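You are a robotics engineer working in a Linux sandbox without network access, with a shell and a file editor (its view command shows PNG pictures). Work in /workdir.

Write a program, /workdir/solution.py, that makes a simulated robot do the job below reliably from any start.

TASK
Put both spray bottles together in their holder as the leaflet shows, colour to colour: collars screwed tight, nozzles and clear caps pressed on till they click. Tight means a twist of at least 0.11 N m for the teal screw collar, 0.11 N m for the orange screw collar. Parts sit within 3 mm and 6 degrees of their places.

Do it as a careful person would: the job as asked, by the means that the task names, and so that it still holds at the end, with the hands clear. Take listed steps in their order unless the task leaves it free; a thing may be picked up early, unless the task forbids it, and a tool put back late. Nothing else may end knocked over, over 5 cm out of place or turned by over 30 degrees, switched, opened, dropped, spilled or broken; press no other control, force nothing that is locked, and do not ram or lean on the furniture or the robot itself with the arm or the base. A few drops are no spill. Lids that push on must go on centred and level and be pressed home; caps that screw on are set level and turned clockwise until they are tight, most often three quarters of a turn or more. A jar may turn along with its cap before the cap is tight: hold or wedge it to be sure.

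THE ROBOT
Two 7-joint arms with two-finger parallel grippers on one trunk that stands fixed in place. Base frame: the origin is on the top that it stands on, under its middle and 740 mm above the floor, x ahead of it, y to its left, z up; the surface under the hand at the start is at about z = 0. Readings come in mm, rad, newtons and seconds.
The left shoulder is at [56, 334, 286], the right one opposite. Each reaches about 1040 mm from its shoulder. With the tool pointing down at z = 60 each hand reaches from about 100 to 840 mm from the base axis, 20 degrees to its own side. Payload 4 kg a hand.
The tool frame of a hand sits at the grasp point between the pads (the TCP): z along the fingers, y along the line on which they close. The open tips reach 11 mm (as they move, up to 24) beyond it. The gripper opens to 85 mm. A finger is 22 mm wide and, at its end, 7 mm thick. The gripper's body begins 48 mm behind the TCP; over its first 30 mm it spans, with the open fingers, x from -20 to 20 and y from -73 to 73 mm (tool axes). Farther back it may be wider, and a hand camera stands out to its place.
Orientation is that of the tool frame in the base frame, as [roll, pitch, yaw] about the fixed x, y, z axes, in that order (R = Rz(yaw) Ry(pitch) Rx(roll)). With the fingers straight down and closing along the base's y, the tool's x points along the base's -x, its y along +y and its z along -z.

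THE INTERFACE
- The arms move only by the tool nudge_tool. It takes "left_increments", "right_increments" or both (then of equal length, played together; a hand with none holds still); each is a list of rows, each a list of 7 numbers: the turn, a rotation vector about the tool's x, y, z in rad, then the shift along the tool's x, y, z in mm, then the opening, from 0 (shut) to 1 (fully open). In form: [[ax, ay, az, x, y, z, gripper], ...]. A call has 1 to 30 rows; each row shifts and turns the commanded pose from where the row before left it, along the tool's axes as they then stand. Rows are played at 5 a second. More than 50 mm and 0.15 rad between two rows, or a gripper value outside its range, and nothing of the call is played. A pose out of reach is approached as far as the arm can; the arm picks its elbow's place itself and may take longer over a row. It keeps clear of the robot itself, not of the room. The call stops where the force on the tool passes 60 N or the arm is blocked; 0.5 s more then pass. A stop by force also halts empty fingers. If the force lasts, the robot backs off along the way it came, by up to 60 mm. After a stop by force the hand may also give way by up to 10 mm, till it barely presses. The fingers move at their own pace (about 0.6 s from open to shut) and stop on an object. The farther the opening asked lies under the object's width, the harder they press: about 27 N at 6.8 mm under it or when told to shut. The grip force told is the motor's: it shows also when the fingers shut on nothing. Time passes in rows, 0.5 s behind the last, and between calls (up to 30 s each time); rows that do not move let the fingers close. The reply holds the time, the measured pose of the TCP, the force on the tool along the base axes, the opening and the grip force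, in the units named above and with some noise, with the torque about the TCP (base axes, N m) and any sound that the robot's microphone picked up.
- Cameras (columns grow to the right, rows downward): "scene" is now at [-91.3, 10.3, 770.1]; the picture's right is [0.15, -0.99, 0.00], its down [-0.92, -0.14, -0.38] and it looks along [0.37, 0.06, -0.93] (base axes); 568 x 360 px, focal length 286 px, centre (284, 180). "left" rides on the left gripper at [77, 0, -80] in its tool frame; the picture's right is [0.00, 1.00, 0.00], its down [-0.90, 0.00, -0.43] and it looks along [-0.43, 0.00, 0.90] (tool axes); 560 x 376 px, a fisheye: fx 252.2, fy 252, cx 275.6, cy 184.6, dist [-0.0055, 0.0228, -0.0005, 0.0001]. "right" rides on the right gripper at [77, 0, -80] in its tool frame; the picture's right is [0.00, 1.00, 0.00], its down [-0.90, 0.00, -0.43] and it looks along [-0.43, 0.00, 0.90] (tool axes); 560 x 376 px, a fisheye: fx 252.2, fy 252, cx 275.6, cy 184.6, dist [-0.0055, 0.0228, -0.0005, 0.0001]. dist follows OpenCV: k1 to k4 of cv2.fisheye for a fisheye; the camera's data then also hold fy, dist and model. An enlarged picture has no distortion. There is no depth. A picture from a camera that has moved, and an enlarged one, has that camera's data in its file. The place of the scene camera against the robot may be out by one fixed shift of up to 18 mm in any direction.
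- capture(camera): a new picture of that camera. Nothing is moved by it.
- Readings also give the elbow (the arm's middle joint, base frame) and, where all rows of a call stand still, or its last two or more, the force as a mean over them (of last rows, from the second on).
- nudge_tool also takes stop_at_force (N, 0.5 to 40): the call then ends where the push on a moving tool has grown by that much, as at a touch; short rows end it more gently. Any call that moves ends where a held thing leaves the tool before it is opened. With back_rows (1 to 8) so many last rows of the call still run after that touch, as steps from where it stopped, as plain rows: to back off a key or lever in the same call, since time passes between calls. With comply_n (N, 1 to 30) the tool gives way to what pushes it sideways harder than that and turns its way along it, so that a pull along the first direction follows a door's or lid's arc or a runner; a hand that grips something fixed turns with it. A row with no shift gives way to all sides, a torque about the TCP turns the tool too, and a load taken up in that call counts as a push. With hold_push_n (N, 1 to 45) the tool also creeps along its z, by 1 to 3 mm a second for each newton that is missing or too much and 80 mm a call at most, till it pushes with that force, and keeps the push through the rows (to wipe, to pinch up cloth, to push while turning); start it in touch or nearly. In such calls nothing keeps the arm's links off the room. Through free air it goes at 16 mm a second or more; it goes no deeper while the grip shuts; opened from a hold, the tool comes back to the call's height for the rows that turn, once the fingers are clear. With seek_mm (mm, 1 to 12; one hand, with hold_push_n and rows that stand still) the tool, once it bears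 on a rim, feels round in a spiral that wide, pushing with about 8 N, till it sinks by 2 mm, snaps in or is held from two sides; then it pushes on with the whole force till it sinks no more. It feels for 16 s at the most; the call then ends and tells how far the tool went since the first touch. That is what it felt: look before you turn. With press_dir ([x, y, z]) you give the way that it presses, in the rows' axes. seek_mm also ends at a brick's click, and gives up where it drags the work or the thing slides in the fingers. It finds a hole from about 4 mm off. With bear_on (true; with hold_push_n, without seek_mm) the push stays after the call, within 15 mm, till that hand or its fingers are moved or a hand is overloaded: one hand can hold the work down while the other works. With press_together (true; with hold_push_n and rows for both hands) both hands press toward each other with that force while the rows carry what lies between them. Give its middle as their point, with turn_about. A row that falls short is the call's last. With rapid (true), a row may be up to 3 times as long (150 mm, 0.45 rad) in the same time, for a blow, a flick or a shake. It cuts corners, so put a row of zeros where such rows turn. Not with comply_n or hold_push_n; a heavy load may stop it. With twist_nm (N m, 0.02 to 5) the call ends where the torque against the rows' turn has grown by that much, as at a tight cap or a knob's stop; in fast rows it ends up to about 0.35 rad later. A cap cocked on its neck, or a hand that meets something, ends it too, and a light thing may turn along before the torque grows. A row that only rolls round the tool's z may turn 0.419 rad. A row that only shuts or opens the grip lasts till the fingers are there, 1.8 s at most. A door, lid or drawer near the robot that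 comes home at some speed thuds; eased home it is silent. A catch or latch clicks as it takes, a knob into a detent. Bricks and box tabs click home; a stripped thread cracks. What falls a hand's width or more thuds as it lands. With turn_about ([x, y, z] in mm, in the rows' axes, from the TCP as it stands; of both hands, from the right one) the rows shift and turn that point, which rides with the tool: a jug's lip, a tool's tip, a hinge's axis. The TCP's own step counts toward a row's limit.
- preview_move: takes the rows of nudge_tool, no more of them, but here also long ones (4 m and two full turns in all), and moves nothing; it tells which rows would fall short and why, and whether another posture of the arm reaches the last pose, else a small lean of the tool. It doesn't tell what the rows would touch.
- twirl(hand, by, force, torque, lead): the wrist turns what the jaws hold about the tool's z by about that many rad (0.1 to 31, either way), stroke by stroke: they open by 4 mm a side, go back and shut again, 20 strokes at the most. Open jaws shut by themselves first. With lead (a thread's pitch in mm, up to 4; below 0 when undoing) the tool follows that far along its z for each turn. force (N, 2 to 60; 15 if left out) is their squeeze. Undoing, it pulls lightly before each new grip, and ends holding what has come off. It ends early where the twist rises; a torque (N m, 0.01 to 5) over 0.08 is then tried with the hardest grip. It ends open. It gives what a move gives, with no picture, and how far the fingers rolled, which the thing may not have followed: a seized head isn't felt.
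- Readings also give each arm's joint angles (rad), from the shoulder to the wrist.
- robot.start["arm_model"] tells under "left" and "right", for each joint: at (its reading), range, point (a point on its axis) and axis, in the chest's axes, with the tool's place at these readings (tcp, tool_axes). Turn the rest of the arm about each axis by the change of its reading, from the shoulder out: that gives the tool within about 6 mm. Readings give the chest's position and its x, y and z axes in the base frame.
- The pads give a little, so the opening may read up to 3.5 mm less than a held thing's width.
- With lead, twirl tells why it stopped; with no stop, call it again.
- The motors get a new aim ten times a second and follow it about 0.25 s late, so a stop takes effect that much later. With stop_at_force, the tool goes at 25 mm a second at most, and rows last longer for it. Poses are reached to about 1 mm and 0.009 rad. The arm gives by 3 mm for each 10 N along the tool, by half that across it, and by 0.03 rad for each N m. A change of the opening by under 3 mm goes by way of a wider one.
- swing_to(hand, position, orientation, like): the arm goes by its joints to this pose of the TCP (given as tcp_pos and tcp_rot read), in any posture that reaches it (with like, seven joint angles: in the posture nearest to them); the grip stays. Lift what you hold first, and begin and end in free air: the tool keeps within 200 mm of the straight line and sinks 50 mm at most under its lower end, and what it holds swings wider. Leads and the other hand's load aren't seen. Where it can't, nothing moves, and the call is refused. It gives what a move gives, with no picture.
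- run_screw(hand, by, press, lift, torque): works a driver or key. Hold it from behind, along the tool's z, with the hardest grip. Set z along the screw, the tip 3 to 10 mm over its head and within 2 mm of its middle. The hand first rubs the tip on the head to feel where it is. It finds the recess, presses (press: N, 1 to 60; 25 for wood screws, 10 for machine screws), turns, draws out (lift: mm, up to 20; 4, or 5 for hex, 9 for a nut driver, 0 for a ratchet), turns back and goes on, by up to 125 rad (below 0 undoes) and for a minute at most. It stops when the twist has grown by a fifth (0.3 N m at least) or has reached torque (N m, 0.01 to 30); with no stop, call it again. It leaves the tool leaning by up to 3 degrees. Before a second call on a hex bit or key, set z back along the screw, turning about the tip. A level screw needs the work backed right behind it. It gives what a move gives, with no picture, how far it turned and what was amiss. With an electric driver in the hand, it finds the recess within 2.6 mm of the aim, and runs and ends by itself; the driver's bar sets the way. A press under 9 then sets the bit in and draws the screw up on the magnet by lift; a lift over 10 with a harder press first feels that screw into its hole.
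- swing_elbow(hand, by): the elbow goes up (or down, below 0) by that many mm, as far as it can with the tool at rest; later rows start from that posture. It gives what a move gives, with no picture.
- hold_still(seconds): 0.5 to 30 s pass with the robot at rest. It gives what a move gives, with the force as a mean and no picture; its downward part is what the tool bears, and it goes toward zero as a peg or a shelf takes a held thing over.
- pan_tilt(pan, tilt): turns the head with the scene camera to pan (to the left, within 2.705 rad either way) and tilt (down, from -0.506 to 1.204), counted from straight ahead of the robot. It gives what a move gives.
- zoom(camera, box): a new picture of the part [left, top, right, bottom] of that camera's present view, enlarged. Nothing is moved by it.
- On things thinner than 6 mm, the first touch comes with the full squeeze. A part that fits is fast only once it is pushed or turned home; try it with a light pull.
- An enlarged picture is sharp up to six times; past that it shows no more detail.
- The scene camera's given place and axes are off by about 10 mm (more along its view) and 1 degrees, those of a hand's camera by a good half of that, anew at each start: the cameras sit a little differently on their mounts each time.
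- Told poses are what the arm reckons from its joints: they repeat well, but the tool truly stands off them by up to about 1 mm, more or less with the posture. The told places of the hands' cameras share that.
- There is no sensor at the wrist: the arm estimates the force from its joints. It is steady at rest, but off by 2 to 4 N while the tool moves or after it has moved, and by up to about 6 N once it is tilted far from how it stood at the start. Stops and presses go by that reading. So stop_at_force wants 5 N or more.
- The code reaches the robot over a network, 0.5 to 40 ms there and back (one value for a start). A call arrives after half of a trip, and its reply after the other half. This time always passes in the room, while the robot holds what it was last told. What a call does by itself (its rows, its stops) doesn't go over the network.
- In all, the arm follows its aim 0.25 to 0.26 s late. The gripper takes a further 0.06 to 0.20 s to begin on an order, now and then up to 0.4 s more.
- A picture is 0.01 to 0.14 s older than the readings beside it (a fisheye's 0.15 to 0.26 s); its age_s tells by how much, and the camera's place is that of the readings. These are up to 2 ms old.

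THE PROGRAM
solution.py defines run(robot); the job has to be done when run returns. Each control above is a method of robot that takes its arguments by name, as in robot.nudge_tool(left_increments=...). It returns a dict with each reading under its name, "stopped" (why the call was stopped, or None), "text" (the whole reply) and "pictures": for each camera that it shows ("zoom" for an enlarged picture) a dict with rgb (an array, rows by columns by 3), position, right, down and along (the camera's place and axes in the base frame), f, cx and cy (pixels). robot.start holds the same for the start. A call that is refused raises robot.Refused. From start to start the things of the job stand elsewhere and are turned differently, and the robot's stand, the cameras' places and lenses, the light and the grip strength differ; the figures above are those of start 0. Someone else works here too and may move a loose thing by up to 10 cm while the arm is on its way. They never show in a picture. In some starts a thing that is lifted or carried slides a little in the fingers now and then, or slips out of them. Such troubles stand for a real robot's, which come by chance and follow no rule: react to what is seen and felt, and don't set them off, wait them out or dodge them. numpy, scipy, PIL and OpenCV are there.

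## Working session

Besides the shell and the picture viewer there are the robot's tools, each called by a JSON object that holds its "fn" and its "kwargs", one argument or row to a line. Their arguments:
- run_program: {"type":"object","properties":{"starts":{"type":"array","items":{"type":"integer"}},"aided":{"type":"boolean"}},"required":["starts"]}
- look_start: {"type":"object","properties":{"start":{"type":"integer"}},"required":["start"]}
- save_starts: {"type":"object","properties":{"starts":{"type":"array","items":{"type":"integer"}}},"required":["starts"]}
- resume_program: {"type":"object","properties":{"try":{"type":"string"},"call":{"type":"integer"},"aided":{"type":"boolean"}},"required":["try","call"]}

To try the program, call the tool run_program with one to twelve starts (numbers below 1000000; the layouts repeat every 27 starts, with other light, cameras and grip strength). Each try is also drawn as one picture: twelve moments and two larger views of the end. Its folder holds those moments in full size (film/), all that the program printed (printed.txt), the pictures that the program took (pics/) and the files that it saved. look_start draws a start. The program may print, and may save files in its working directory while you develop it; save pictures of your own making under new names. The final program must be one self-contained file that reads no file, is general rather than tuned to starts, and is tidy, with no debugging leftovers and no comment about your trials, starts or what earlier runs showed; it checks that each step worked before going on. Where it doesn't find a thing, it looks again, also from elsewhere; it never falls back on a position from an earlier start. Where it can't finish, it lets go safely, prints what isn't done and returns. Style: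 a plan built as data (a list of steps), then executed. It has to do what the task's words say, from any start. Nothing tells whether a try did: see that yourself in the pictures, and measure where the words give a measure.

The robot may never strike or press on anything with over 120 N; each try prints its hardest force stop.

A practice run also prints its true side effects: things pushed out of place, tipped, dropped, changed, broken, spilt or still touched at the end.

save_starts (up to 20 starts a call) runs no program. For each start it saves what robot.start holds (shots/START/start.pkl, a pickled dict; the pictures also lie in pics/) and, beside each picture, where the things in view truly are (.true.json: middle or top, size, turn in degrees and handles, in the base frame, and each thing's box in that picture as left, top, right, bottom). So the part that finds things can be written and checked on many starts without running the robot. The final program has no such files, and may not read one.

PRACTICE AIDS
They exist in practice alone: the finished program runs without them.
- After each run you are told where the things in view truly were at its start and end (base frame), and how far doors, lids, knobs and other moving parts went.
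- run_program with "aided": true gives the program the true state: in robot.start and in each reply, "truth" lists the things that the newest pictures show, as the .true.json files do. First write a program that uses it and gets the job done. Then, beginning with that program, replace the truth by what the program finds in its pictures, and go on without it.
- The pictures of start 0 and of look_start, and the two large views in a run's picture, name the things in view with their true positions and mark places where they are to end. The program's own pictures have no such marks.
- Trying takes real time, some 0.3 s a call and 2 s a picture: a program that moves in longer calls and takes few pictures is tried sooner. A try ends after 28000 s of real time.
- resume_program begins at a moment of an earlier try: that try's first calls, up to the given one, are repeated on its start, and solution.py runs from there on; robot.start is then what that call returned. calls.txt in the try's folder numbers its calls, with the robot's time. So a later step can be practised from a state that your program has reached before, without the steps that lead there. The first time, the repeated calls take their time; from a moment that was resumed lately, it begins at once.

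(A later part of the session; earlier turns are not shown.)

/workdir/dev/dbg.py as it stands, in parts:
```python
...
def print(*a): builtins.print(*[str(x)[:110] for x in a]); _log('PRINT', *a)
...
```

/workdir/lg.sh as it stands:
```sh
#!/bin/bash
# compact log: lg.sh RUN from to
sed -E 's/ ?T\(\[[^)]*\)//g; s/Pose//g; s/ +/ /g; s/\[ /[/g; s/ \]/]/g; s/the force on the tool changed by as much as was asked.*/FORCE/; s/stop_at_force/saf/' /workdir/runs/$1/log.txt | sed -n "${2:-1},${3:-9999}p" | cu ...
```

```bash
cd /workdir && python3 - <<'EOF'
import re,glob,numpy as np,collections
S=collections.defaultdict(list)
num=r'\[\s*([-\d.]+)\s+([-\d.]+)\s+([-\d.]+)\s*\]'
for f in sorted(glob.glob('runs/03[25]_*/log.txt')):
    for l in open(f):
        m=re.search(r'#(\d+) inspect (.*?) Pose\('+num+r' t([\d.]+) h\S+ s([\d.]+)\) m([\d.]+) -> (None|(.*?) Pose\('+num+r' t([\d.]+) h\S+ s([\d.]+))',l)
        if m and 0<float(m[8])<1:
            k=m[2].split()[-1]; ok=m[9]!='None' and np.linalg.norm(np.array(m.group(3,4),float)-np.array(m.group(11,12),float))<10
            S[k,bool(ok)].append((float(m[8]),float(m[7])))
for k in sorted(S): print(k,len(S[k]),sorted(S[k])[:9] if k[1] else sorted(S[k]))
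EOF
./lg.sh 035_start35 1 400 200 | sed -n '/STEP set the teal collar/,/STEP set the orange collar/p' | cut -c1-175
```

```text
('bottle', True) 42 [(0.25, 0.42), (0.3, 0.41), (0.32, 0.45), (0.36, 0.53), (0.36, 0.56), (0.36, 0.57), (0.36, 0.62), (0.36, 0.65), (0.37, 0.6)]
('cap', False) 1 [(0.33, 0.5)]
('cap', True) 43 [(0.23, 0.48), (0.26, 0.5), (0.28, 0.49), (0.29, 0.48), (0.29, 0.48), (0.3, 0.51), (0.3, 0.53), (0.31, 0.51), (0.32, 0.53)]
('collar', False) 3 [(0.35, 0.61), (0.41, 0.64), (0.46, 0.66)]
('collar', True) 37 [(0.33, 0.53), (0.39, 0.67), (0.43, 0.63), (0.44, 0.65), (0.44, 0.66), (0.47, 0.64), (0.49, 0.66), (0.49, 0.71), (0.5, 0.72)]
('nozzle', False) 20 [(0.2, 0.44), (0.23, 0.42), (0.25, 0.4), (0.26, 0.45), (0.27, 0.46), (0.29, 0.45), (0.29, 0.46), (0.3, 0.4), (0.3, 0.47), (0.33, 0.45), (0.35, 0.4), (0.41, 0.66), (0.42, 0.66), (0.42, 0.67), (0.43, 0.66), (0.43, 0.66), (0.43, 0.67), (0.43, 0.67), (0.43, 0.67), (0.44, 0.66)]
('nozzle', True) 35 [(0.38, 0.5), (0.42, 0.48), (0.42, 0.66), (0.43, 0.49), (0.44, 0.48), (0.44, 0.63), (0.47, 0.67), (0.55, 0.61), (0.57, 0.82)]
('pump', False) 1 [(0.42, 0.59)]
('pump', True) 1 [(0.45, 0.61)]
 417.8 #277 === STEP set the teal collar on the teal bottle real 729
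 429.1 #285 inspect teal collar ([394.62 -59.74 19.78] t2.0 h124 s0.68) m0.54 -> teal collar ([394.94 -60.3 20.] t0.0 h140 s0.74) m1.00
 429.1 #285 choose_grasp Grasp(right [394.94 -60.3 35.27] x[0.71 0.71 0.] z[0. -0. -1.] o45 c9)
 434.6 #289 lastlook ([395.02 -59.89 20.] t0.0 h87 s0.76) shift [0.08 0.42 0.]
 438.2 #292 right [394.7 -59.8 35.] F [-0.8, 0.6, 0.7] w 44.9 g 0.1 {'saf': 8} 
 439.8 #293 right [394.7 -59.9 34.9] F [-0.7, 0.7, 0.3] w 27.6 g 24.4 
 449.2 #300 look_at_stack right teal Top124.0 ([291.08 39.2 123.79] t0.1 h-94 s0.82)
 449.2 #301 look_at_load ([0.26 0. 14.9] t179.9 h180 s0.76) -> ([0.15 -0.22 14.05] t179.9 h-153 s0.64) world ([290.03 40.08 192.15] t0.1 h-22 s0.64)
 457.0 #304 right [291.2 39.7 134.7] F [-1.3, -0.7, 6.0] w 27.6 g 25.1 {'hold_push_n': 5} 
 457.0 #304 press_on False
 458.3 #305 right [291. 39.6 134.8] F [-0.6, -0.2, -0.5] w 39.6 g 0.0 
 466.2 #313 look_at_stack right teal Top120.0 ([290.61 39.17 119.74] t0.5 h43 s0.73)
 466.2 #313 === STEP screw the teal collar tight real 828
 476.2 #318 lastlook ([290.82 38.5 63.96] t0.0 h150 s0.36) shift [0.44 -1.37 -0.04]
 479.1 #319 left [298. 46.2 72.1] F [0.7, -0.7, -1.1] w 54.0 g 0.1 {'saf': 10} 
 480.8 #320 left [298. 46.2 72.1] F [0.8, -0.5, -1.1] w 33.6 g 24.3 
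 488.7 #326 look_at_stack right teal Top120.0 ([291.65 37.83 119.61] t1.6 h-101 s0.71)
 498.1 #331 right [291.5 38.1 129.1] F [-0.7, 1.5, -0.1] w 27.6 g 20.4 
 500.9 #332 right [291.8 38.5 128.2] F [-0.7, 0.5, 0.0] w 27.6 g 20.5 {'twist_nm': 0.16} ['stopped in row 10 (right hand): the torque grew by the amount asked; the commanded p
 501.9 #333 right [291.9 38.5 128.2] F [-0.3, 0.2, 0.3] w 36.7 g 0.1 
 508.3 #337 right [291.4 38.2 129.3] F [0.2, 1.0, 0.0] w 27.6 g 24.6 
 509.6 #338 right [291.5 38.3 129.] F [0.0, -0.6, 0.0] w 27.6 g 23.9 {'twist_nm': 0.16} ['stopped in row 3 (right hand): the torque grew by the amount asked; the commanded pos
 511.1 #339 right [291.5 38.3 128.9] F [-0.3, -0.6, -0.2] w 36.5 g 0.1 
 514.9 #343 right [291.4 38. 129.5] F [-1.1, 2.2, 0.7] w 27.6 g 20.5 
 516.0 #344 right [291.2 38.2 129.2] F [0.0, 0.6, 0.3] w 27.6 g 20.9 {'twist_nm': 0.16} ['stopped in row 3 (right hand): the torque grew by the amount asked; the commanded pos
 518.0 #346 right [291.3 38.4 129.4] F [0.0, 1.5, -0.5] w 36.7 g 0.0 
 522.2 #350 right [291.7 38. 128.8] F [-0.3, 1.9, 1.0] w 27.1 g 24.6 
 527.4 #351 right [291.6 38.3 126.6] F [-1.0, -0.8, 0.4] w 27.1 g 24.2 {'twist_nm': 0.16} 
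 528.5 #352 right [291.7 38.3 126.5] F [-0.1, -0.3, 0.2] w 37.2 g 0.0 
 537.4 #357 right [291.6 38.3 128.5] F [0.2, 1.0, 0.7] w 27.6 g 24.6 
 542.8 #358 right [291.2 38.6 126.6] F [-0.2, 1.2, -0.1] w 27.6 g 24.3 {'twist_nm': 0.16} ['stopped in row 17 (right hand): the torque grew by the amount asked; the commanded 
 543.9 #359 right [291.2 38.5 126.7] F [0.8, 0.9, 0.0] w 36.7 g 0.1 
 551.6 #364 right [291.1 38.2 129.1] F [-0.3, 0.5, 0.6] w 27.1 g 24.6 
 553.0 #365 right [291.1 38.2 128.8] F [-0.2, 1.0, 1.1] w 27.1 g 24.5 {'twist_nm': 0.16} ['stopped in row 4 (right hand): the torque grew by the amount asked; the commanded po
 554.4 #366 right [291.1 38.2 128.8] F [0.1, 0.7, 0.7] w 36.5 g 0.0 
 558.6 #370 right [291.4 38. 128.9] F [-0.7, 1.1, 0.1] w 27.6 g 20.8 
 561.7 #371 right [291.4 38. 128.1] F [0.5, 2.0, -0.6] w 27.6 g 20.7 {'twist_nm': 0.16} ['stopped in row 9 (right hand): the torque grew by the amount asked; the commanded pos
 562.6 #372 right [291.3 37.9 128.] F [0.3, 1.0, -0.5] w 37.2 g 0.0 
 565.5 #375 left [298.3 45.5 72.1] F [0.5, -0.3, -1.3] w 54.5 g 0.2 
 578.8 #385 look_at_stack left teal Top112.5 ([291.66 38.49 113.24] t1.2 h-58 s0.66)
 578.8 #385 === STEP set the orange collar on the orange bottle real 1109
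```

```bash
cd /workdir && ls && wc -l src/*.py && cat build.sh && cat src/a_head.py
```

```text
build.sh
dev
last.sh
lg.sh
pics
runs
shots
solution.py
src
start0
tmp
tools_montage.py
tools_truth.py
   59 src/a_head.py
  104 src/b_shapes.py
  260 src/c_vision.py
  171 src/d_scene.py
  247 src/e_arm.py
  163 src/f_grasp.py
  566 src/g_job.py
 1570 total
#!/bin/bash
cd /workdir; cat src/[a-y]_*.py "$@" > solution.py; python3 -m pyflakes solution.py 2>/dev/null; python3 -c "import ast;ast.parse(open('/workdir/solution.py').read())"; wc -l solution.py
"""Puts two spray bottles together in their holder. Lengths are in mm, in the base frame."""
from dataclasses import dataclass
from functools import lru_cache
from itertools import product

import cv2
import numpy as np
from scipy.optimize import least_squares
from scipy.spatial.transform import Rotation

UP = np.array([0.0, 0.0, 1.0])


def unit(v):
    return v / np.maximum(np.linalg.norm(v, axis=-1, keepdims=True), 1e-9)


def turn(rotation_vector):
    return Rotation.from_rotvec(rotation_vector).as_matrix()


def upright(axis):
    """The shortest turn that takes the vertical to that axis."""
    return Rotation.align_vectors([axis], [UP])[0].as_matrix()


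def heading(degrees):
    return np.array([np.cos(np.radians(degrees)), np.sin(np.radians(degrees)), 0.0])


def angle(a, b):
    return np.degrees(np.arccos(np.clip(unit(a) @ unit(b), -1, 1)))


def gap(a, b):
    """Distance between two points as seen from above."""
    return np.linalg.norm((np.asarray(a)[..., :2] - np.asarray(b)[..., :2]), axis=-1)


@dataclass
class Pose:
    """Where a round part is: its middle, and its axis from foot to top."""
    middle: np.ndarray
    axis: np.ndarray
    score: float = 0.0

    @property
    def tilt(self):
        return angle(self.axis, UP)

    def out_of(self, position, axes):
        """This pose, given in a tool's frame, in the base frame."""
        return Pose(position + axes @ self.middle, axes @ self.axis, self.score)

    def into(self, position, axes):
        """This pose in a tool's frame."""
        return Pose(axes.T @ (self.middle - position), axes.T @ self.axis, self.score)
```

```bash
cd /workdir && cat src/g_job.py
```

```text
# ---------------------------------------------------------------- the job

@dataclass(frozen=True)
class Top:
    """What is to be seen on a stack: a shape, the height of its foot, and the height above which it shows."""
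    shape: Shape
    foot: float
    perch: float


@dataclass(frozen=True)
class Seat:
    """How a part goes on. Its foot meets the stack at the height entry and is in place within slack of home.

    A part that fits snugly is pressed on with the force push."""
    onto: Top
    result: Top
    entry: float
    home: float
    slack: float
    push: float = 0.0
    clicks: bool = False


BARE_RING, BARE_NECK, BARE_PUMP = Top(RING, HOLDER_TOP, 0), Top(BOTTLE, 15, 60), Top(PUMP_TOP, 113, 113)
LOOSE_COLLAR, TIGHT_COLLAR, BARE_STEM = Top(COLLAR, 109, 109), Top(COLLAR, 101.5, 102.5), Top(PUMP_TOP, 113, 124.5)
IN_RING = Seat(BARE_RING, BARE_NECK, entry=HOLDER_TOP, home=15, slack=10)
IN_NECK = Seat(BARE_NECK, BARE_PUMP, entry=113, home=25, slack=8)
ON_NECK = Seat(BARE_PUMP, LOOSE_COLLAR, entry=127, home=109, slack=2.6, push=5)
ON_STEM = Seat(BARE_STEM, Top(NOZZLE, 128, 128), entry=135, home=128, slack=3, push=13, clicks=True)
ON_COLLAR = Seat(Top(SPRAY_HEAD, 101.5, 102.5), Top(CAP, 117.5, 124), entry=141, home=117.5, slack=3, push=13, clicks=True)

SQUEEZE = 9.0
SPIRAL = [0.45 * np.sqrt(k) * heading(137.5 * k) for k in range(20)]
THREAD_LEAD = 2.8
TIGHT_TWIST = 0.16


class Job:
    def __init__(self, robot):
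        self.robot = robot
        readings = dict(robot.start)
        self.arms = [Arm(robot, name, readings) for name in ("left", "right")]
        self.scene = None
        self.head_mount = np.zeros(6)
        self.failed_grasps = []
        self.disturbed = self.retrying = False

    # ---- getting about

    def travel(self, arm, position, axes, alone=True):
        """Brings a hand to the clear height over a position; the other arm makes way."""
        for other in self.arms:
            if other is not arm and alone:
                other.park()
        arm.rise()
        above = arm.lifted(position, axes, arm.load)
        arm.swing(np.r_[above[:2], max(above[2], position[2])], axes, position)

    def handiest(self, point):
        return sorted(self.arms, key=lambda arm: gap(point, arm.shoulder) + 150 * arm.parked)

    # ---- looking

    def overview(self):
        """Enlarged pictures of the whole table from the head, with both arms out of the way."""
        for arm in self.arms:
            arm.park()
        self.robot.pan_tilt(pan=0, tilt=1.13)
        whole = View(self.robot.capture(camera="scene")["pictures"]["scene"])
        views = []
        for xs, ys in product(((40, 330), (260, 550)), ((-580, -130), (-200, 250), (180, 630))):
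            pixels = whole.project(np.array(list(product(xs, ys, [10.0]))))
            box = np.r_[np.maximum(pixels.min(0), 0), np.minimum(pixels.max(0), whole.size)]
            views.append(View(self.robot.zoom(camera="scene", box=box.tolist())["pictures"]["zoom"], self.head_mount))
        return views

    def survey(self):
        """Notes where the holder and the loose parts are now."""
        views = self.overview()
        seen = find_rings(views)
        if seen and max(gap(place, self.scene.rings[colour]) for (_, place), colour in zip(seen, COLOURS)) > 6:
            self.scene.place_holder(np.array([place for _, place in seen]))
        for view in views:
            self.scene.scan(view)
        self.disturbed = False

    def get_ready(self):
        """Finds the holder, sets all three cameras right by its rings, and notes where the parts are."""
        views = self.overview()
        seen = find_rings(views)
        rings = np.array([place for _, place in seen or self.seek_holder()])
        for arm in self.arms:
            rings = self.tune(arm, rings)
        if seen:
            sightings = [one for k, (view, place) in enumerate(seen) for one in sight(view, k, place, 5)]
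            self.head_mount = calibrate(sightings, rings, 0.1)[0]
        for view in views:
            view.remount(self.head_mount)
            self.scene.scan(view)

    def seek_holder(self):
        for point in np.array(list(product((280, 400), (50, -150, 250), [300.0]))):
            arm = self.arms[point[1] < 0]
            self.travel(arm, point, tool_axes(arm.outward(point)))
            found = find_rings([arm.look(point * [1, 1, 0], 220)])
            if found:
                return found
        raise Trouble("the holder is not to be found")

    def tune(self, arm, rings):
        """Learns how a hand's camera sits on its mount by looking at the rings from three sides, far and near."""
        self.travel(arm, np.r_[rings.mean(0)[:2], 240], tool_axes(0))
        arm.opening, sightings = 3.0, []
        for height, yaws in ((240, (0, 90, 180)), (100, (180, 90, 0))):
            middle, found = rings.mean(0), []
            for yaw in yaws:
                arm.move(np.r_[middle[:2], height], tool_axes(-arm.side * yaw))
                view = arm.look(middle, 95 if sightings else 115)
                found += [one for k in (0, 1) for one in sight(view, k, rings[k], 8 if sightings else 30)]
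            if len(found) < 4:
                raise Trouble(f"the {arm.name} camera does not show the holder")
            sightings += found
            mount, rings, miss = calibrate(sightings, rings, 50)
            if miss > 0.8:
                raise Trouble(f"the pictures of the {arm.name} camera do not agree")
            arm.mount, self.scene = mount, self.scene or Scene(rings)
            self.scene.place_holder(rings)
        return rings

    def vantage(self, thing):
        """An arm, a position and two turns of the tool from which to look at a part, with a free view if that can be."""
        point = thing.pose.middle
        for choosy, away, rel, arm in product((True, False), (0, 50, 100, 150, 200), (0, 90, -90), self.handiest(point)):
            for way in (0, 45, -45, 90, -90, 180):
                position = np.r_[point[:2], 204] + away * heading(arm.outward(point) + way)
                turns = [tool_axes(arm.outward(position) + rel + side) for side in (-35, 35)]
                if all(arm.reaches(self.scene, position, axes) for axes in turns) and (
                        not choosy or all(self.scene.in_sight(thing, position + axes @ LENS) for axes in turns)):
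                    return arm, position, turns
        return None

    def inspect(self, lead):
        """Looks closely at a place where a part may be; gives the part if it is there or near."""
        kind, scene = lead.kind, self.scene
        vantage = self.vantage(lead)
        if not vantage:
            return None
        arm, position, turns = vantage
        self.travel(arm, position, turns[0])
        arm.opening = FULL_OPENING
        if not lead.perch:
            scene.forget(lead)
        seen = scene.scan_closely(arm.look(lead.pose.middle * [1, 1, 0], 140))
        if lead.perch:
            thing = lead
        else:
            thing = min((thing for thing in seen if thing.kind is kind), default=None,
                        key=lambda thing: gap(thing.pose.middle, lead.pose.middle) - 200 * thing.merit)
        if not thing:
            return None
        scene.forget(thing)
        point, half = self.window(thing)
        views = [arm.look(point, half + 12)]
        arm.swing(arm.aim[0], turns[1])
        views.append(arm.look(point, half + 12))
        if thing.perch:
            pose = self.pinpoint(kind.shape, thing.pose, views, thing.shows)
        else:
            pose = identify(kind, views, thing.pose, scene.ground)
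        if pose.score < (0.33 if kind.tint == "pale" else 0.45):
            return None
        thing = Thing(kind, pose, 1.0, thing.perch)
        scene.note(thing)
        return thing

    @staticmethod
    def window(thing):
        """The middle of what shows of a part, and how far that reaches."""
        shape, pose = thing.kind.shape, thing.pose
        hidden = max(thing.perch - pose.middle[2] + shape.height / 2, 0) if thing.perch else 0
        return pose.middle + pose.axis * hidden / 2, np.hypot(shape.radius, (shape.height - hidden) / 2)

    @staticmethod
    def pinpoint(shape, guess, views, shows, rises=(0,), play=(2, 2, 1, 0.02, 0.02, 0.02)):
        """The pose of a part that is near a guess, or higher than that by one of the given rises."""
        guesses = [Pose(guess.middle + UP * rise, guess.axis) for rise in rises]
        guesses += [slide(shape, [guess], views[0], 6, shows)[0] for guess in guesses]
        return max((fit(shape, guess, views, play, reach=1.5, keep=shows) for guess in guesses),
                   key=lambda pose: pose.score)

    def leads(self, kind):
        """Places where a part may be: where it was seen, then where the head sees it now, then all over the table."""
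        def known(least):
            things = [thing for thing in self.scene.loose if thing.kind.name == kind.name and thing.merit > least]
            return sorted(things, key=lambda thing: -thing.merit - 0.2 * (self.scene.ground(thing.pose.middle, 60) > 0))

        if self.disturbed:
            self.survey()
        yield from (thing for thing in known(0.28) if thing in self.scene.loose)
        self.survey()
        yield from (thing for thing in known(0.2) if thing in self.scene.loose)
        for ahead, across in product((120, -70), (250, -250, 80, -80, 430, -430)):
            yield Thing(FALLEN_PUMPS if kind is PUMPS else kind, Pose(self.scene.board.point(ahead, across, 10), UP))

    def find(self, kind):
        for lead in self.leads(kind):
            thing = self.inspect(lead)
            if thing:
                return thing
        raise Trouble(f"no {kind.name} is to be found")

    def look_at_stack(self, arm, colour, top, rises=(0,), yaws=(-50, 50), alone=True):
        """Measures the top of a stack from two sides, with the hand over it."""
        guess = top.shape.standing(self.scene.rings[colour], top.foot)
        pitch = round(lean(arm.load.pose)) if arm.load else 0
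        views = []
        for rel in yaws:
            axes = tool_axes(arm.outward(guess.middle) + rel, pitch)
            if views:
                arm.move(axes=axes)
            else:
                self.travel(arm, arm.lifted(guess.middle, axes, arm.load), axes, alone)
            point = np.r_[guess.middle[:2], max(guess.middle[2], top.perch + top.shape.height / 3 * bool(top.perch))]
            views.append(arm.look(point, top.shape.radius + top.shape.height / 4 + 10))
        play = (2, 2, 3, 0.05, 0.05, 0.05) if len(rises) > 1 else (2, 2, 1.5, 0.01, 0.01, 0.01)
        return self.pinpoint(top.shape, guess, views, lambda points: points[:, 2] > top.perch - 0.5, rises, play)

    def look_at_load(self, arm):
        """Measures how the part sits in the fingers now: it may have slid along them or swung between the pads."""
        shape, held, tips = arm.load.kind.shape, arm.load.pose, fingertips(arm.load_width)
        view = arm.look(arm.load_pose().middle, np.hypot(shape.radius, shape.height / 2) + 12)
        position, axes = arm.place()
        pivot = held.middle + held.axis * ((UP * (tips - 6) - held.middle) @ held.axis)

        def shows(points):
            x, y, z = ((points - position) @ axes).T
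            return (np.abs(y) < arm.load_width / 2 - 0.6) | (z - 1.3 * (11 - x) > tips)

        def best(swings, loose):
            poses = []
            for slid, swung in product((0, 2.5, -2.5, 5, -5, 8), swings):
                turned = turn([0, swung, 0])
                guess = Pose(pivot + UP * slid + turned @ (held.middle - pivot), turned @ held.axis)
                play = [0.2 + 15 * loose, 0.4, 2, 0.012, loose, 0.006]
                poses.append(fit(shape, guess.out_of(position, axes), [view], play, axes, 1.5, shows).into(position, axes))
            return max(poses, key=lambda pose: pose.score - 0.008 * abs(pose.middle[2] - held.middle[2]))

        pose = best([0], 0.006)
        if pose.score < 0.36:
            swung = best(np.outer([-1, 1], np.arange(0.1, 0.75, 0.1)).ravel(), 0.03)
            pose = swung if swung.score > max(0.52, 2 * pose.score) else pose
        if pose.score > 0.3:
            arm.load.pose = pose

    # ---- handling

    def pick(self, thing):
        """Grips a part after a last look, and lifts it; gives the arm that has it."""
        kind, shape = thing.kind, thing.kind.shape
        grasp = choose_grasp(self.scene, self.arms, thing, self.failed_grasps)
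        if not grasp:
            raise Trouble(f"there is no room to grip the {kind.name}")
        arm = grasp.arm
        lowest = grasp.position[2] + (hand_points(grasp.opening, grasp.width) @ grasp.axes[2]).min()
        descent = thing.pose.middle[2] + shape.drop(-thing.pose.axis) + 12 - lowest
        self.travel(arm, grasp.position, grasp.axes)
        arm.opening = grasp.opening
        arm.move(grasp.position + UP * descent)
        point, half = self.window(thing)
        turns = 0.03 * (thing.pose.tilt > 5)
        pose = fit(shape, thing.pose, [arm.look(point, half + 8)], [2, 2, 0.05, 1e-4, 1e-4, turns + 1e-4],
                   keep=thing.shows)
        self.failed_grasps.append(grasp.axes)
        if pose.score < 0.6 * thing.pose.score:
            raise Trouble(f"the {kind.name} is no longer where it was")
        position = grasp.position + (pose.middle - thing.pose.middle) * [1, 1, 0]
        arm.steer(position + UP * descent)
        if arm.move(position, step=5, stop_at_force=8):
            raise Trouble(f"the fingers met something beside the {kind.name}")
        arm.grip(grasp.width - SQUEEZE)
        held = pose.into(*arm.place())
        held.middle[1] = 0
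        held.axis = unit(held.axis * ([0, 1, 0] if abs(held.axis[1]) > 0.7 else [1, 0, 1]))
        arm.load, arm.load_width = Thing(kind, held), grasp.width
        if not arm.holds():
            arm.let_go(grasp.opening - arm.read("width"))
            raise Trouble(f"the fingers missed the {kind.name}")
        self.failed_grasps.pop()
        self.scene.forget(thing)
        if thing.perch:
            self.scene.stands = [np.r_[pose.middle[:2], STAND_TOP] if gap(stand, pose.middle) < 10 else stand
                                 for stand in self.scene.stands]
            arm.shift(UP * (thing.perch - pose.middle[2] + shape.height / 2 + 12), step=15)
        ends = pose.middle + np.outer([-0.5, 0.5], pose.axis) * shape.height
        arm.rise(sum(unit((pose.middle - one.shoulder) * [1, 1, 0]) * max(90 - gap(ends, one.shoulder).min(), 0)
                     for one in self.arms))
        return arm

    def set_down(self, arm):
        """Puts the held part on a free place of the board, upright if it can; a pump goes back into a stand."""
        kind, scene = arm.load.kind, self.scene
        self.look_at_load(arm)
        position, axes, thing = choose_stand(scene, arm, arm.load) or choose_resting_place(scene, self.arms, arm)
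        scene.shunned.append(thing.pose.middle)
        self.travel(arm, position, axes)
        arm.steer(position + UP * (100 if thing.perch else 12))
        arm.move(position, step=5 if thing.perch else 2, stop_at_force=6)
        if arm.place()[0][2] > position[2] + 7:
            raise Trouble(f"something is in the way of the {kind.name}")
        arm.let_go(20 if thing.perch else 12)
        scene.shunned.pop()
        scene.note(thing)
        arm.shift(UP * 20, step=10)
        arm.rise()

    def fetch(self, kind):
        """Gets a part into a hand the right way up, setting it down and gripping it anew where it has to."""
        for _ in range(5):
            arm = self.pick(self.find(kind))
            if fit_to_mount(arm.load):
                return arm
            self.set_down(arm)
        raise Trouble(f"the {kind.name} could not be turned upright")

    def line_up(self, arm, colour, seat):
        """The pose of the tool at which the held part will be home on the stack."""
        target = self.look_at_stack(arm, colour, seat.onto)
        if target.score < 0.3:
            self.disturbed = True
            raise Trouble(f"the {colour} stack is not as it should be")
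        self.look_at_load(arm)
        kind, held = arm.load.kind, arm.load.pose
        if not fit_to_mount(arm.load):
            raise Trouble(f"the {kind.name} has turned in the fingers")
        axes = upright(arm.load_pose().axis).T @ arm.aim[1]
        foot = held.middle - held.axis * kind.shape.height / 2
        return target.middle + UP * (seat.home - seat.onto.foot - seat.onto.shape.height / 2) - axes @ foot, axes

    def lower_in(self, arm, colour, seat):
        """Lowers the held part into its hole. Where it meets something on the way, it is lined up anew."""
        for aside in 2 * np.array(SPIRAL[:4]):
            home, axes = self.line_up(arm, colour, seat)
            arm.steer(home + aside + UP * (seat.entry - seat.home + 5), axes)
            arm.move(home + aside - UP, step=4, stop_at_force=7)
            if arm.place()[0][2] - home[2] < seat.slack:
                return
            arm.rise()
        raise Trouble(f"the {arm.load.kind.name} does not go in")

    def press_on(self, arm, colour, seat):
        """Presses the held part onto the stack, a little aside where it lands on a rim; tells whether it clicked."""
        home, axes = self.line_up(arm, colour, seat)
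        height = seat.entry - seat.home
        for aside in SPIRAL:
            arm.steer(home + aside + UP * (height + 5), axes)
            if arm.press(seat.push, height + 5):
                return True
            height = arm.place()[0][2] - home[2]
            if height < seat.slack:
                return False
            arm.shift(UP * 5)
        if height > seat.entry - seat.home - 3:
            raise Trouble(f"the {arm.load.kind.name} does not go on")
        arm.shift(-UP * 5, step=2, stop_at_force=6)
        return False

    def push_on(self, arm, thing):
        """Presses a part that sits on a stack with the shut fingertips."""
        arm.opening = 0.0
        arm.steer(thing.pose.middle + UP * (thing.kind.shape.height / 2 + fingertips(0) + 5))
        arm.press(25, 10)
        arm.rise()

    def find_on_stack(self, arm, colour, kind, top):
        """The part as it sits on the stack and how much too high it is, or None if it is not there."""
        for yaws in ((50, -50), (-100, 0)):
            pose = self.look_at_stack(arm, colour, top, rises=(0, 3, 7), yaws=yaws)
            if pose.score > 0.4:
                high = pose.middle[2] - top.shape.height / 2 - top.foot
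                pose.middle = pose.middle - pose.axis * (kind.shape.height - top.shape.height) / 2
                return Thing(kind, pose, 3.0, top.perch, colour), high
        return None

    def accept(self, thing, high):
        """Notes a part as built if it sits in its place, else as loose."""
        scene = self.scene
        if abs(high) > 2.2 or thing.pose.tilt > 6:
            scene.note(thing)
            return False
        scene.forget(thing)
        scene.built = [other for other in scene.built if (other.kind, other.stack) != (thing.kind, thing.stack)] + [thing]
        return True

    def settled(self, arm, colour, kind, seat, clicked=False):
        """Looks whether a part is in its place on the stack; one that has not clicked yet is pressed first."""
        found = self.find_on_stack(arm, colour, kind, seat.result)
        if found and seat.clicks and not clicked and found[0].pose.tilt < 10:
            self.push_on(arm, found[0])
            found = self.find_on_stack(arm, colour, kind, seat.result)
        return bool(found) and self.accept(*found)

    def mount(self, colour, kind, seat):
        if self.retrying and self.settled(self.handiest(self.scene.rings[colour])[0], colour, kind, seat):
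            return
        arm = self.fetch(kind)
        clicked = (self.press_on if seat.push else self.lower_in)(arm, colour, seat)
        arm.let_go()
        arm.shift(UP * 30, step=15)
        if not self.settled(arm, colour, kind, seat, clicked):
            raise Trouble(f"the {kind.name} does not sit right on the {colour} stack")

    def centre_pump(self, colour):
        """Pinches the pump's flange together with the neck under it, from two sides, so that a collar fits over both."""
        arm = self.handiest(self.scene.rings[colour])[0]
        pump = self.look_at_stack(arm, colour, BARE_PUMP)
        if pump.score < 0.3:
            raise Trouble(f"the pump is not in the {colour} bottle")
        for rel in (50, -40):
            arm.opening = 34.0
            arm.steer(pump.middle + UP * 5, tool_axes(arm.outward(pump.middle) + rel))
            arm.grip(14.0)
            width = arm.read("width")
            arm.grip(34.0)
            if abs(width - 18.4) > 3:
                raise Trouble(f"the fingers missed the neck of the {colour} bottle")

    def steady(self, arm, colour):
        """Takes hold of a bottle from the side, low enough for the other hand to turn its collar."""
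        bottle = BOTTLE.standing(self.scene.rings[colour], BARE_NECK.foot)
        options = []
        for yaw, height in product(range(15, 80, 5), (66, 70)):
            axes = tool_axes(arm.side * yaw, -60)
            position = np.r_[bottle.middle[:2], height] - 12 * axes[:, 2]
            own = [thing for thing in self.scene.built if gap(thing.pose.middle, bottle.middle) < 20]
            room = self.scene.room(position + hand_points(54, 34) @ axes.T, 5, own)
            if room > 2 and arm.reaches(self.scene, position, axes):
                options.append((abs(yaw - 45) + height - 3 * min(room, 8), position, axes))
        if not options:
            raise Trouble(f"there is no room to hold the {colour} bottle")
        _, position, axes = min(options, key=lambda option: option[0])
        self.travel(arm, position, axes)
        arm.opening = 54.0
        arm.move(position - 55 * axes[:, 2])
        pose = fit(BOTTLE, bottle, [arm.look(bottle.middle, 60)], [1.5, 1.5, 0.5, 0.005, 0.005, 0.005],
                   keep=lambda points: (points[:, 2] > HOLDER_TOP + 3) & (points[:, 2] < 97))
        if arm.move(position + (pose.middle - bottle.middle) * [1, 1, 0], step=5, stop_at_force=10):
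            raise Trouble(f"the hand met something beside the {colour} bottle")
        arm.grip(BOTTLES[colour].width - SQUEEZE)
        if abs(arm.read("width") - BOTTLES[colour].width) > 4:
            raise Trouble(f"the fingers missed the {colour} bottle")

    @staticmethod
    def stroke(arm, rows, **feel):
        """Turns the wrist clockwise (below 0: back), following the thread; tells whether the twist stopped it."""
        position, axes = arm.aim
        roll = np.copysign(ROLL, rows)
        sink = roll * THREAD_LEAD / (2 * np.pi)
        return arm.play([[0, 0, roll, 0, 0, sink]] * abs(rows), position + axes[:, 2] * sink * abs(rows),
                        axes @ turn(UP * roll * abs(rows)), **feel)

    def screw(self, arm, kind, collar):
        """Turns a collar down its thread, stroke by stroke, till it has borne the twist three times running."""
        start, outward = np.r_[collar.middle[:2], 129], arm.outward(collar.middle)
        wound = tool_axes(outward + 147)
        to_go = (collar.middle[2] - COLLAR.height / 2 - TIGHT_COLLAR.foot) / THREAD_LEAD * 2 * np.pi
        arm.opening, stops, turned = kind.width + 9, 0, np.pi
        for _ in range(14):
            if turned > 2.5:
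                arm.move(axes=tool_axes(outward))
            arm.move(axes=wound)
            arm.steer(start)
            arm.grip(kind.width - SQUEEZE)
            if abs(arm.read("width") - kind.width) > 3:
                raise Trouble(f"the fingers missed the {kind.name}")
            stops = stops + 1 if self.stroke(arm, 23, twist_nm=TIGHT_TWIST) else 0
            turned = (Rotation.from_matrix(wound.T @ arm.aim[1]).as_rotvec()[2] + 0.3) % (2 * np.pi) - 0.3
            to_go -= turned
            if stops >= 3 and to_go > 3:
                self.stroke(arm, -3)
            arm.grip(kind.width + 9)
            if stops >= 3 and to_go <= 3:
                return
        raise Trouble(f"the {kind.name} does not get tight")

    def tighten(self, colour):
        """One hand holds the bottle while the other screws its collar down."""
        kind = COLLARS[colour]
        holder, screwer = self.arms[::1 if (self.scene.rings[colour] - self.scene.holder.origin)[1] > 0 else -1]
        self.steady(holder, colour)
        try:
            yaws = (-holder.side * 60, -holder.side * 140)
            collar = self.look_at_stack(screwer, colour, LOOSE_COLLAR, rises=(0, -3.5, -7), yaws=yaws, alone=False)
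            if collar.score < 0.3:
                raise Trouble(f"the {kind.name} is not on its bottle")
            self.screw(screwer, kind, collar)
        finally:
            screwer.grip(kind.width + 9)
            screwer.rise()
            holder.grip(54.0)
            holder.shift(-55 * holder.aim[1][:, 2], step=15)
            screwer.park()
        found = self.find_on_stack(holder, colour, kind, TIGHT_COLLAR)
        if not found or found[1] > 1.5 or not self.accept(*found):
            raise Trouble(f"the {kind.name} is not down on its bottle")

    # ---- when something has gone wrong

    def free_hands(self):
        """Leaves both hands empty and lifted, with whatever they held put down."""
        for arm in sorted(self.arms, key=lambda arm: -arm.aim[0][2]):
            if arm.load and not arm.holds():
                arm.load, self.disturbed = None, True
            if arm.load:
                arm.rise()
                self.set_down(arm)
            elif arm.read("grip_force") > 5:
                arm.let_go(17)
            arm.rise()


@dataclass(frozen=True)
class Step:
    text: str
    action: object
    colour: str
    arguments: tuple = ()


PLAN = [
    *(Step(f"stand the {c} bottle in the {c} ring", Job.mount, c, (BOTTLES[c], IN_RING)) for c in COLOURS),
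    *(step for c in COLOURS for step in (
        Step(f"put a pump into the {c} bottle", Job.mount, c, (PUMPS, IN_NECK)),
        Step(f"centre the pump on the {c} bottle", Job.centre_pump, c))),
    *(step for c in COLOURS for step in (
        Step(f"set the {c} collar on the {c} bottle", Job.mount, c, (COLLARS[c], ON_NECK)),
        Step(f"screw the {c} collar tight", Job.tighten, c))),
    *(Step(f"press a nozzle onto the {c} bottle", Job.mount, c, (NOZZLES, ON_STEM)) for c in COLOURS),
    *(Step(f"press a cap onto the {c} bottle", Job.mount, c, (CAPS, ON_COLLAR)) for c in COLOURS),
]


def attempt(job, text, action, tries=8):
    """Does one thing, anew after each trouble; tells whether it got done."""
    job.failed_grasps.clear()
    for count in range(tries):
        job.retrying = count > 0
        try:
            job.free_hands()
            action()
            return True
        except (Trouble, job.robot.Refused) as trouble:
            print(f"{text}: {trouble}")
    return False


def run(robot):
    job = Job(robot)
    ready = attempt(job, "find the holder and the parts", job.get_ready, tries=3)
    undone = []
    for step in PLAN:
        blocked = not ready or any(earlier.colour == step.colour for earlier in undone)
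        if blocked or not attempt(job, step.text, lambda: step.action(job, step.colour, *step.arguments)):
            undone.append(step)
    attempt(job, "clear the hands", lambda: [arm.park() for arm in job.arms])
    print("Not done: " + "; ".join(step.text for step in undone) if undone else "Both spray bottles are put together.")
```

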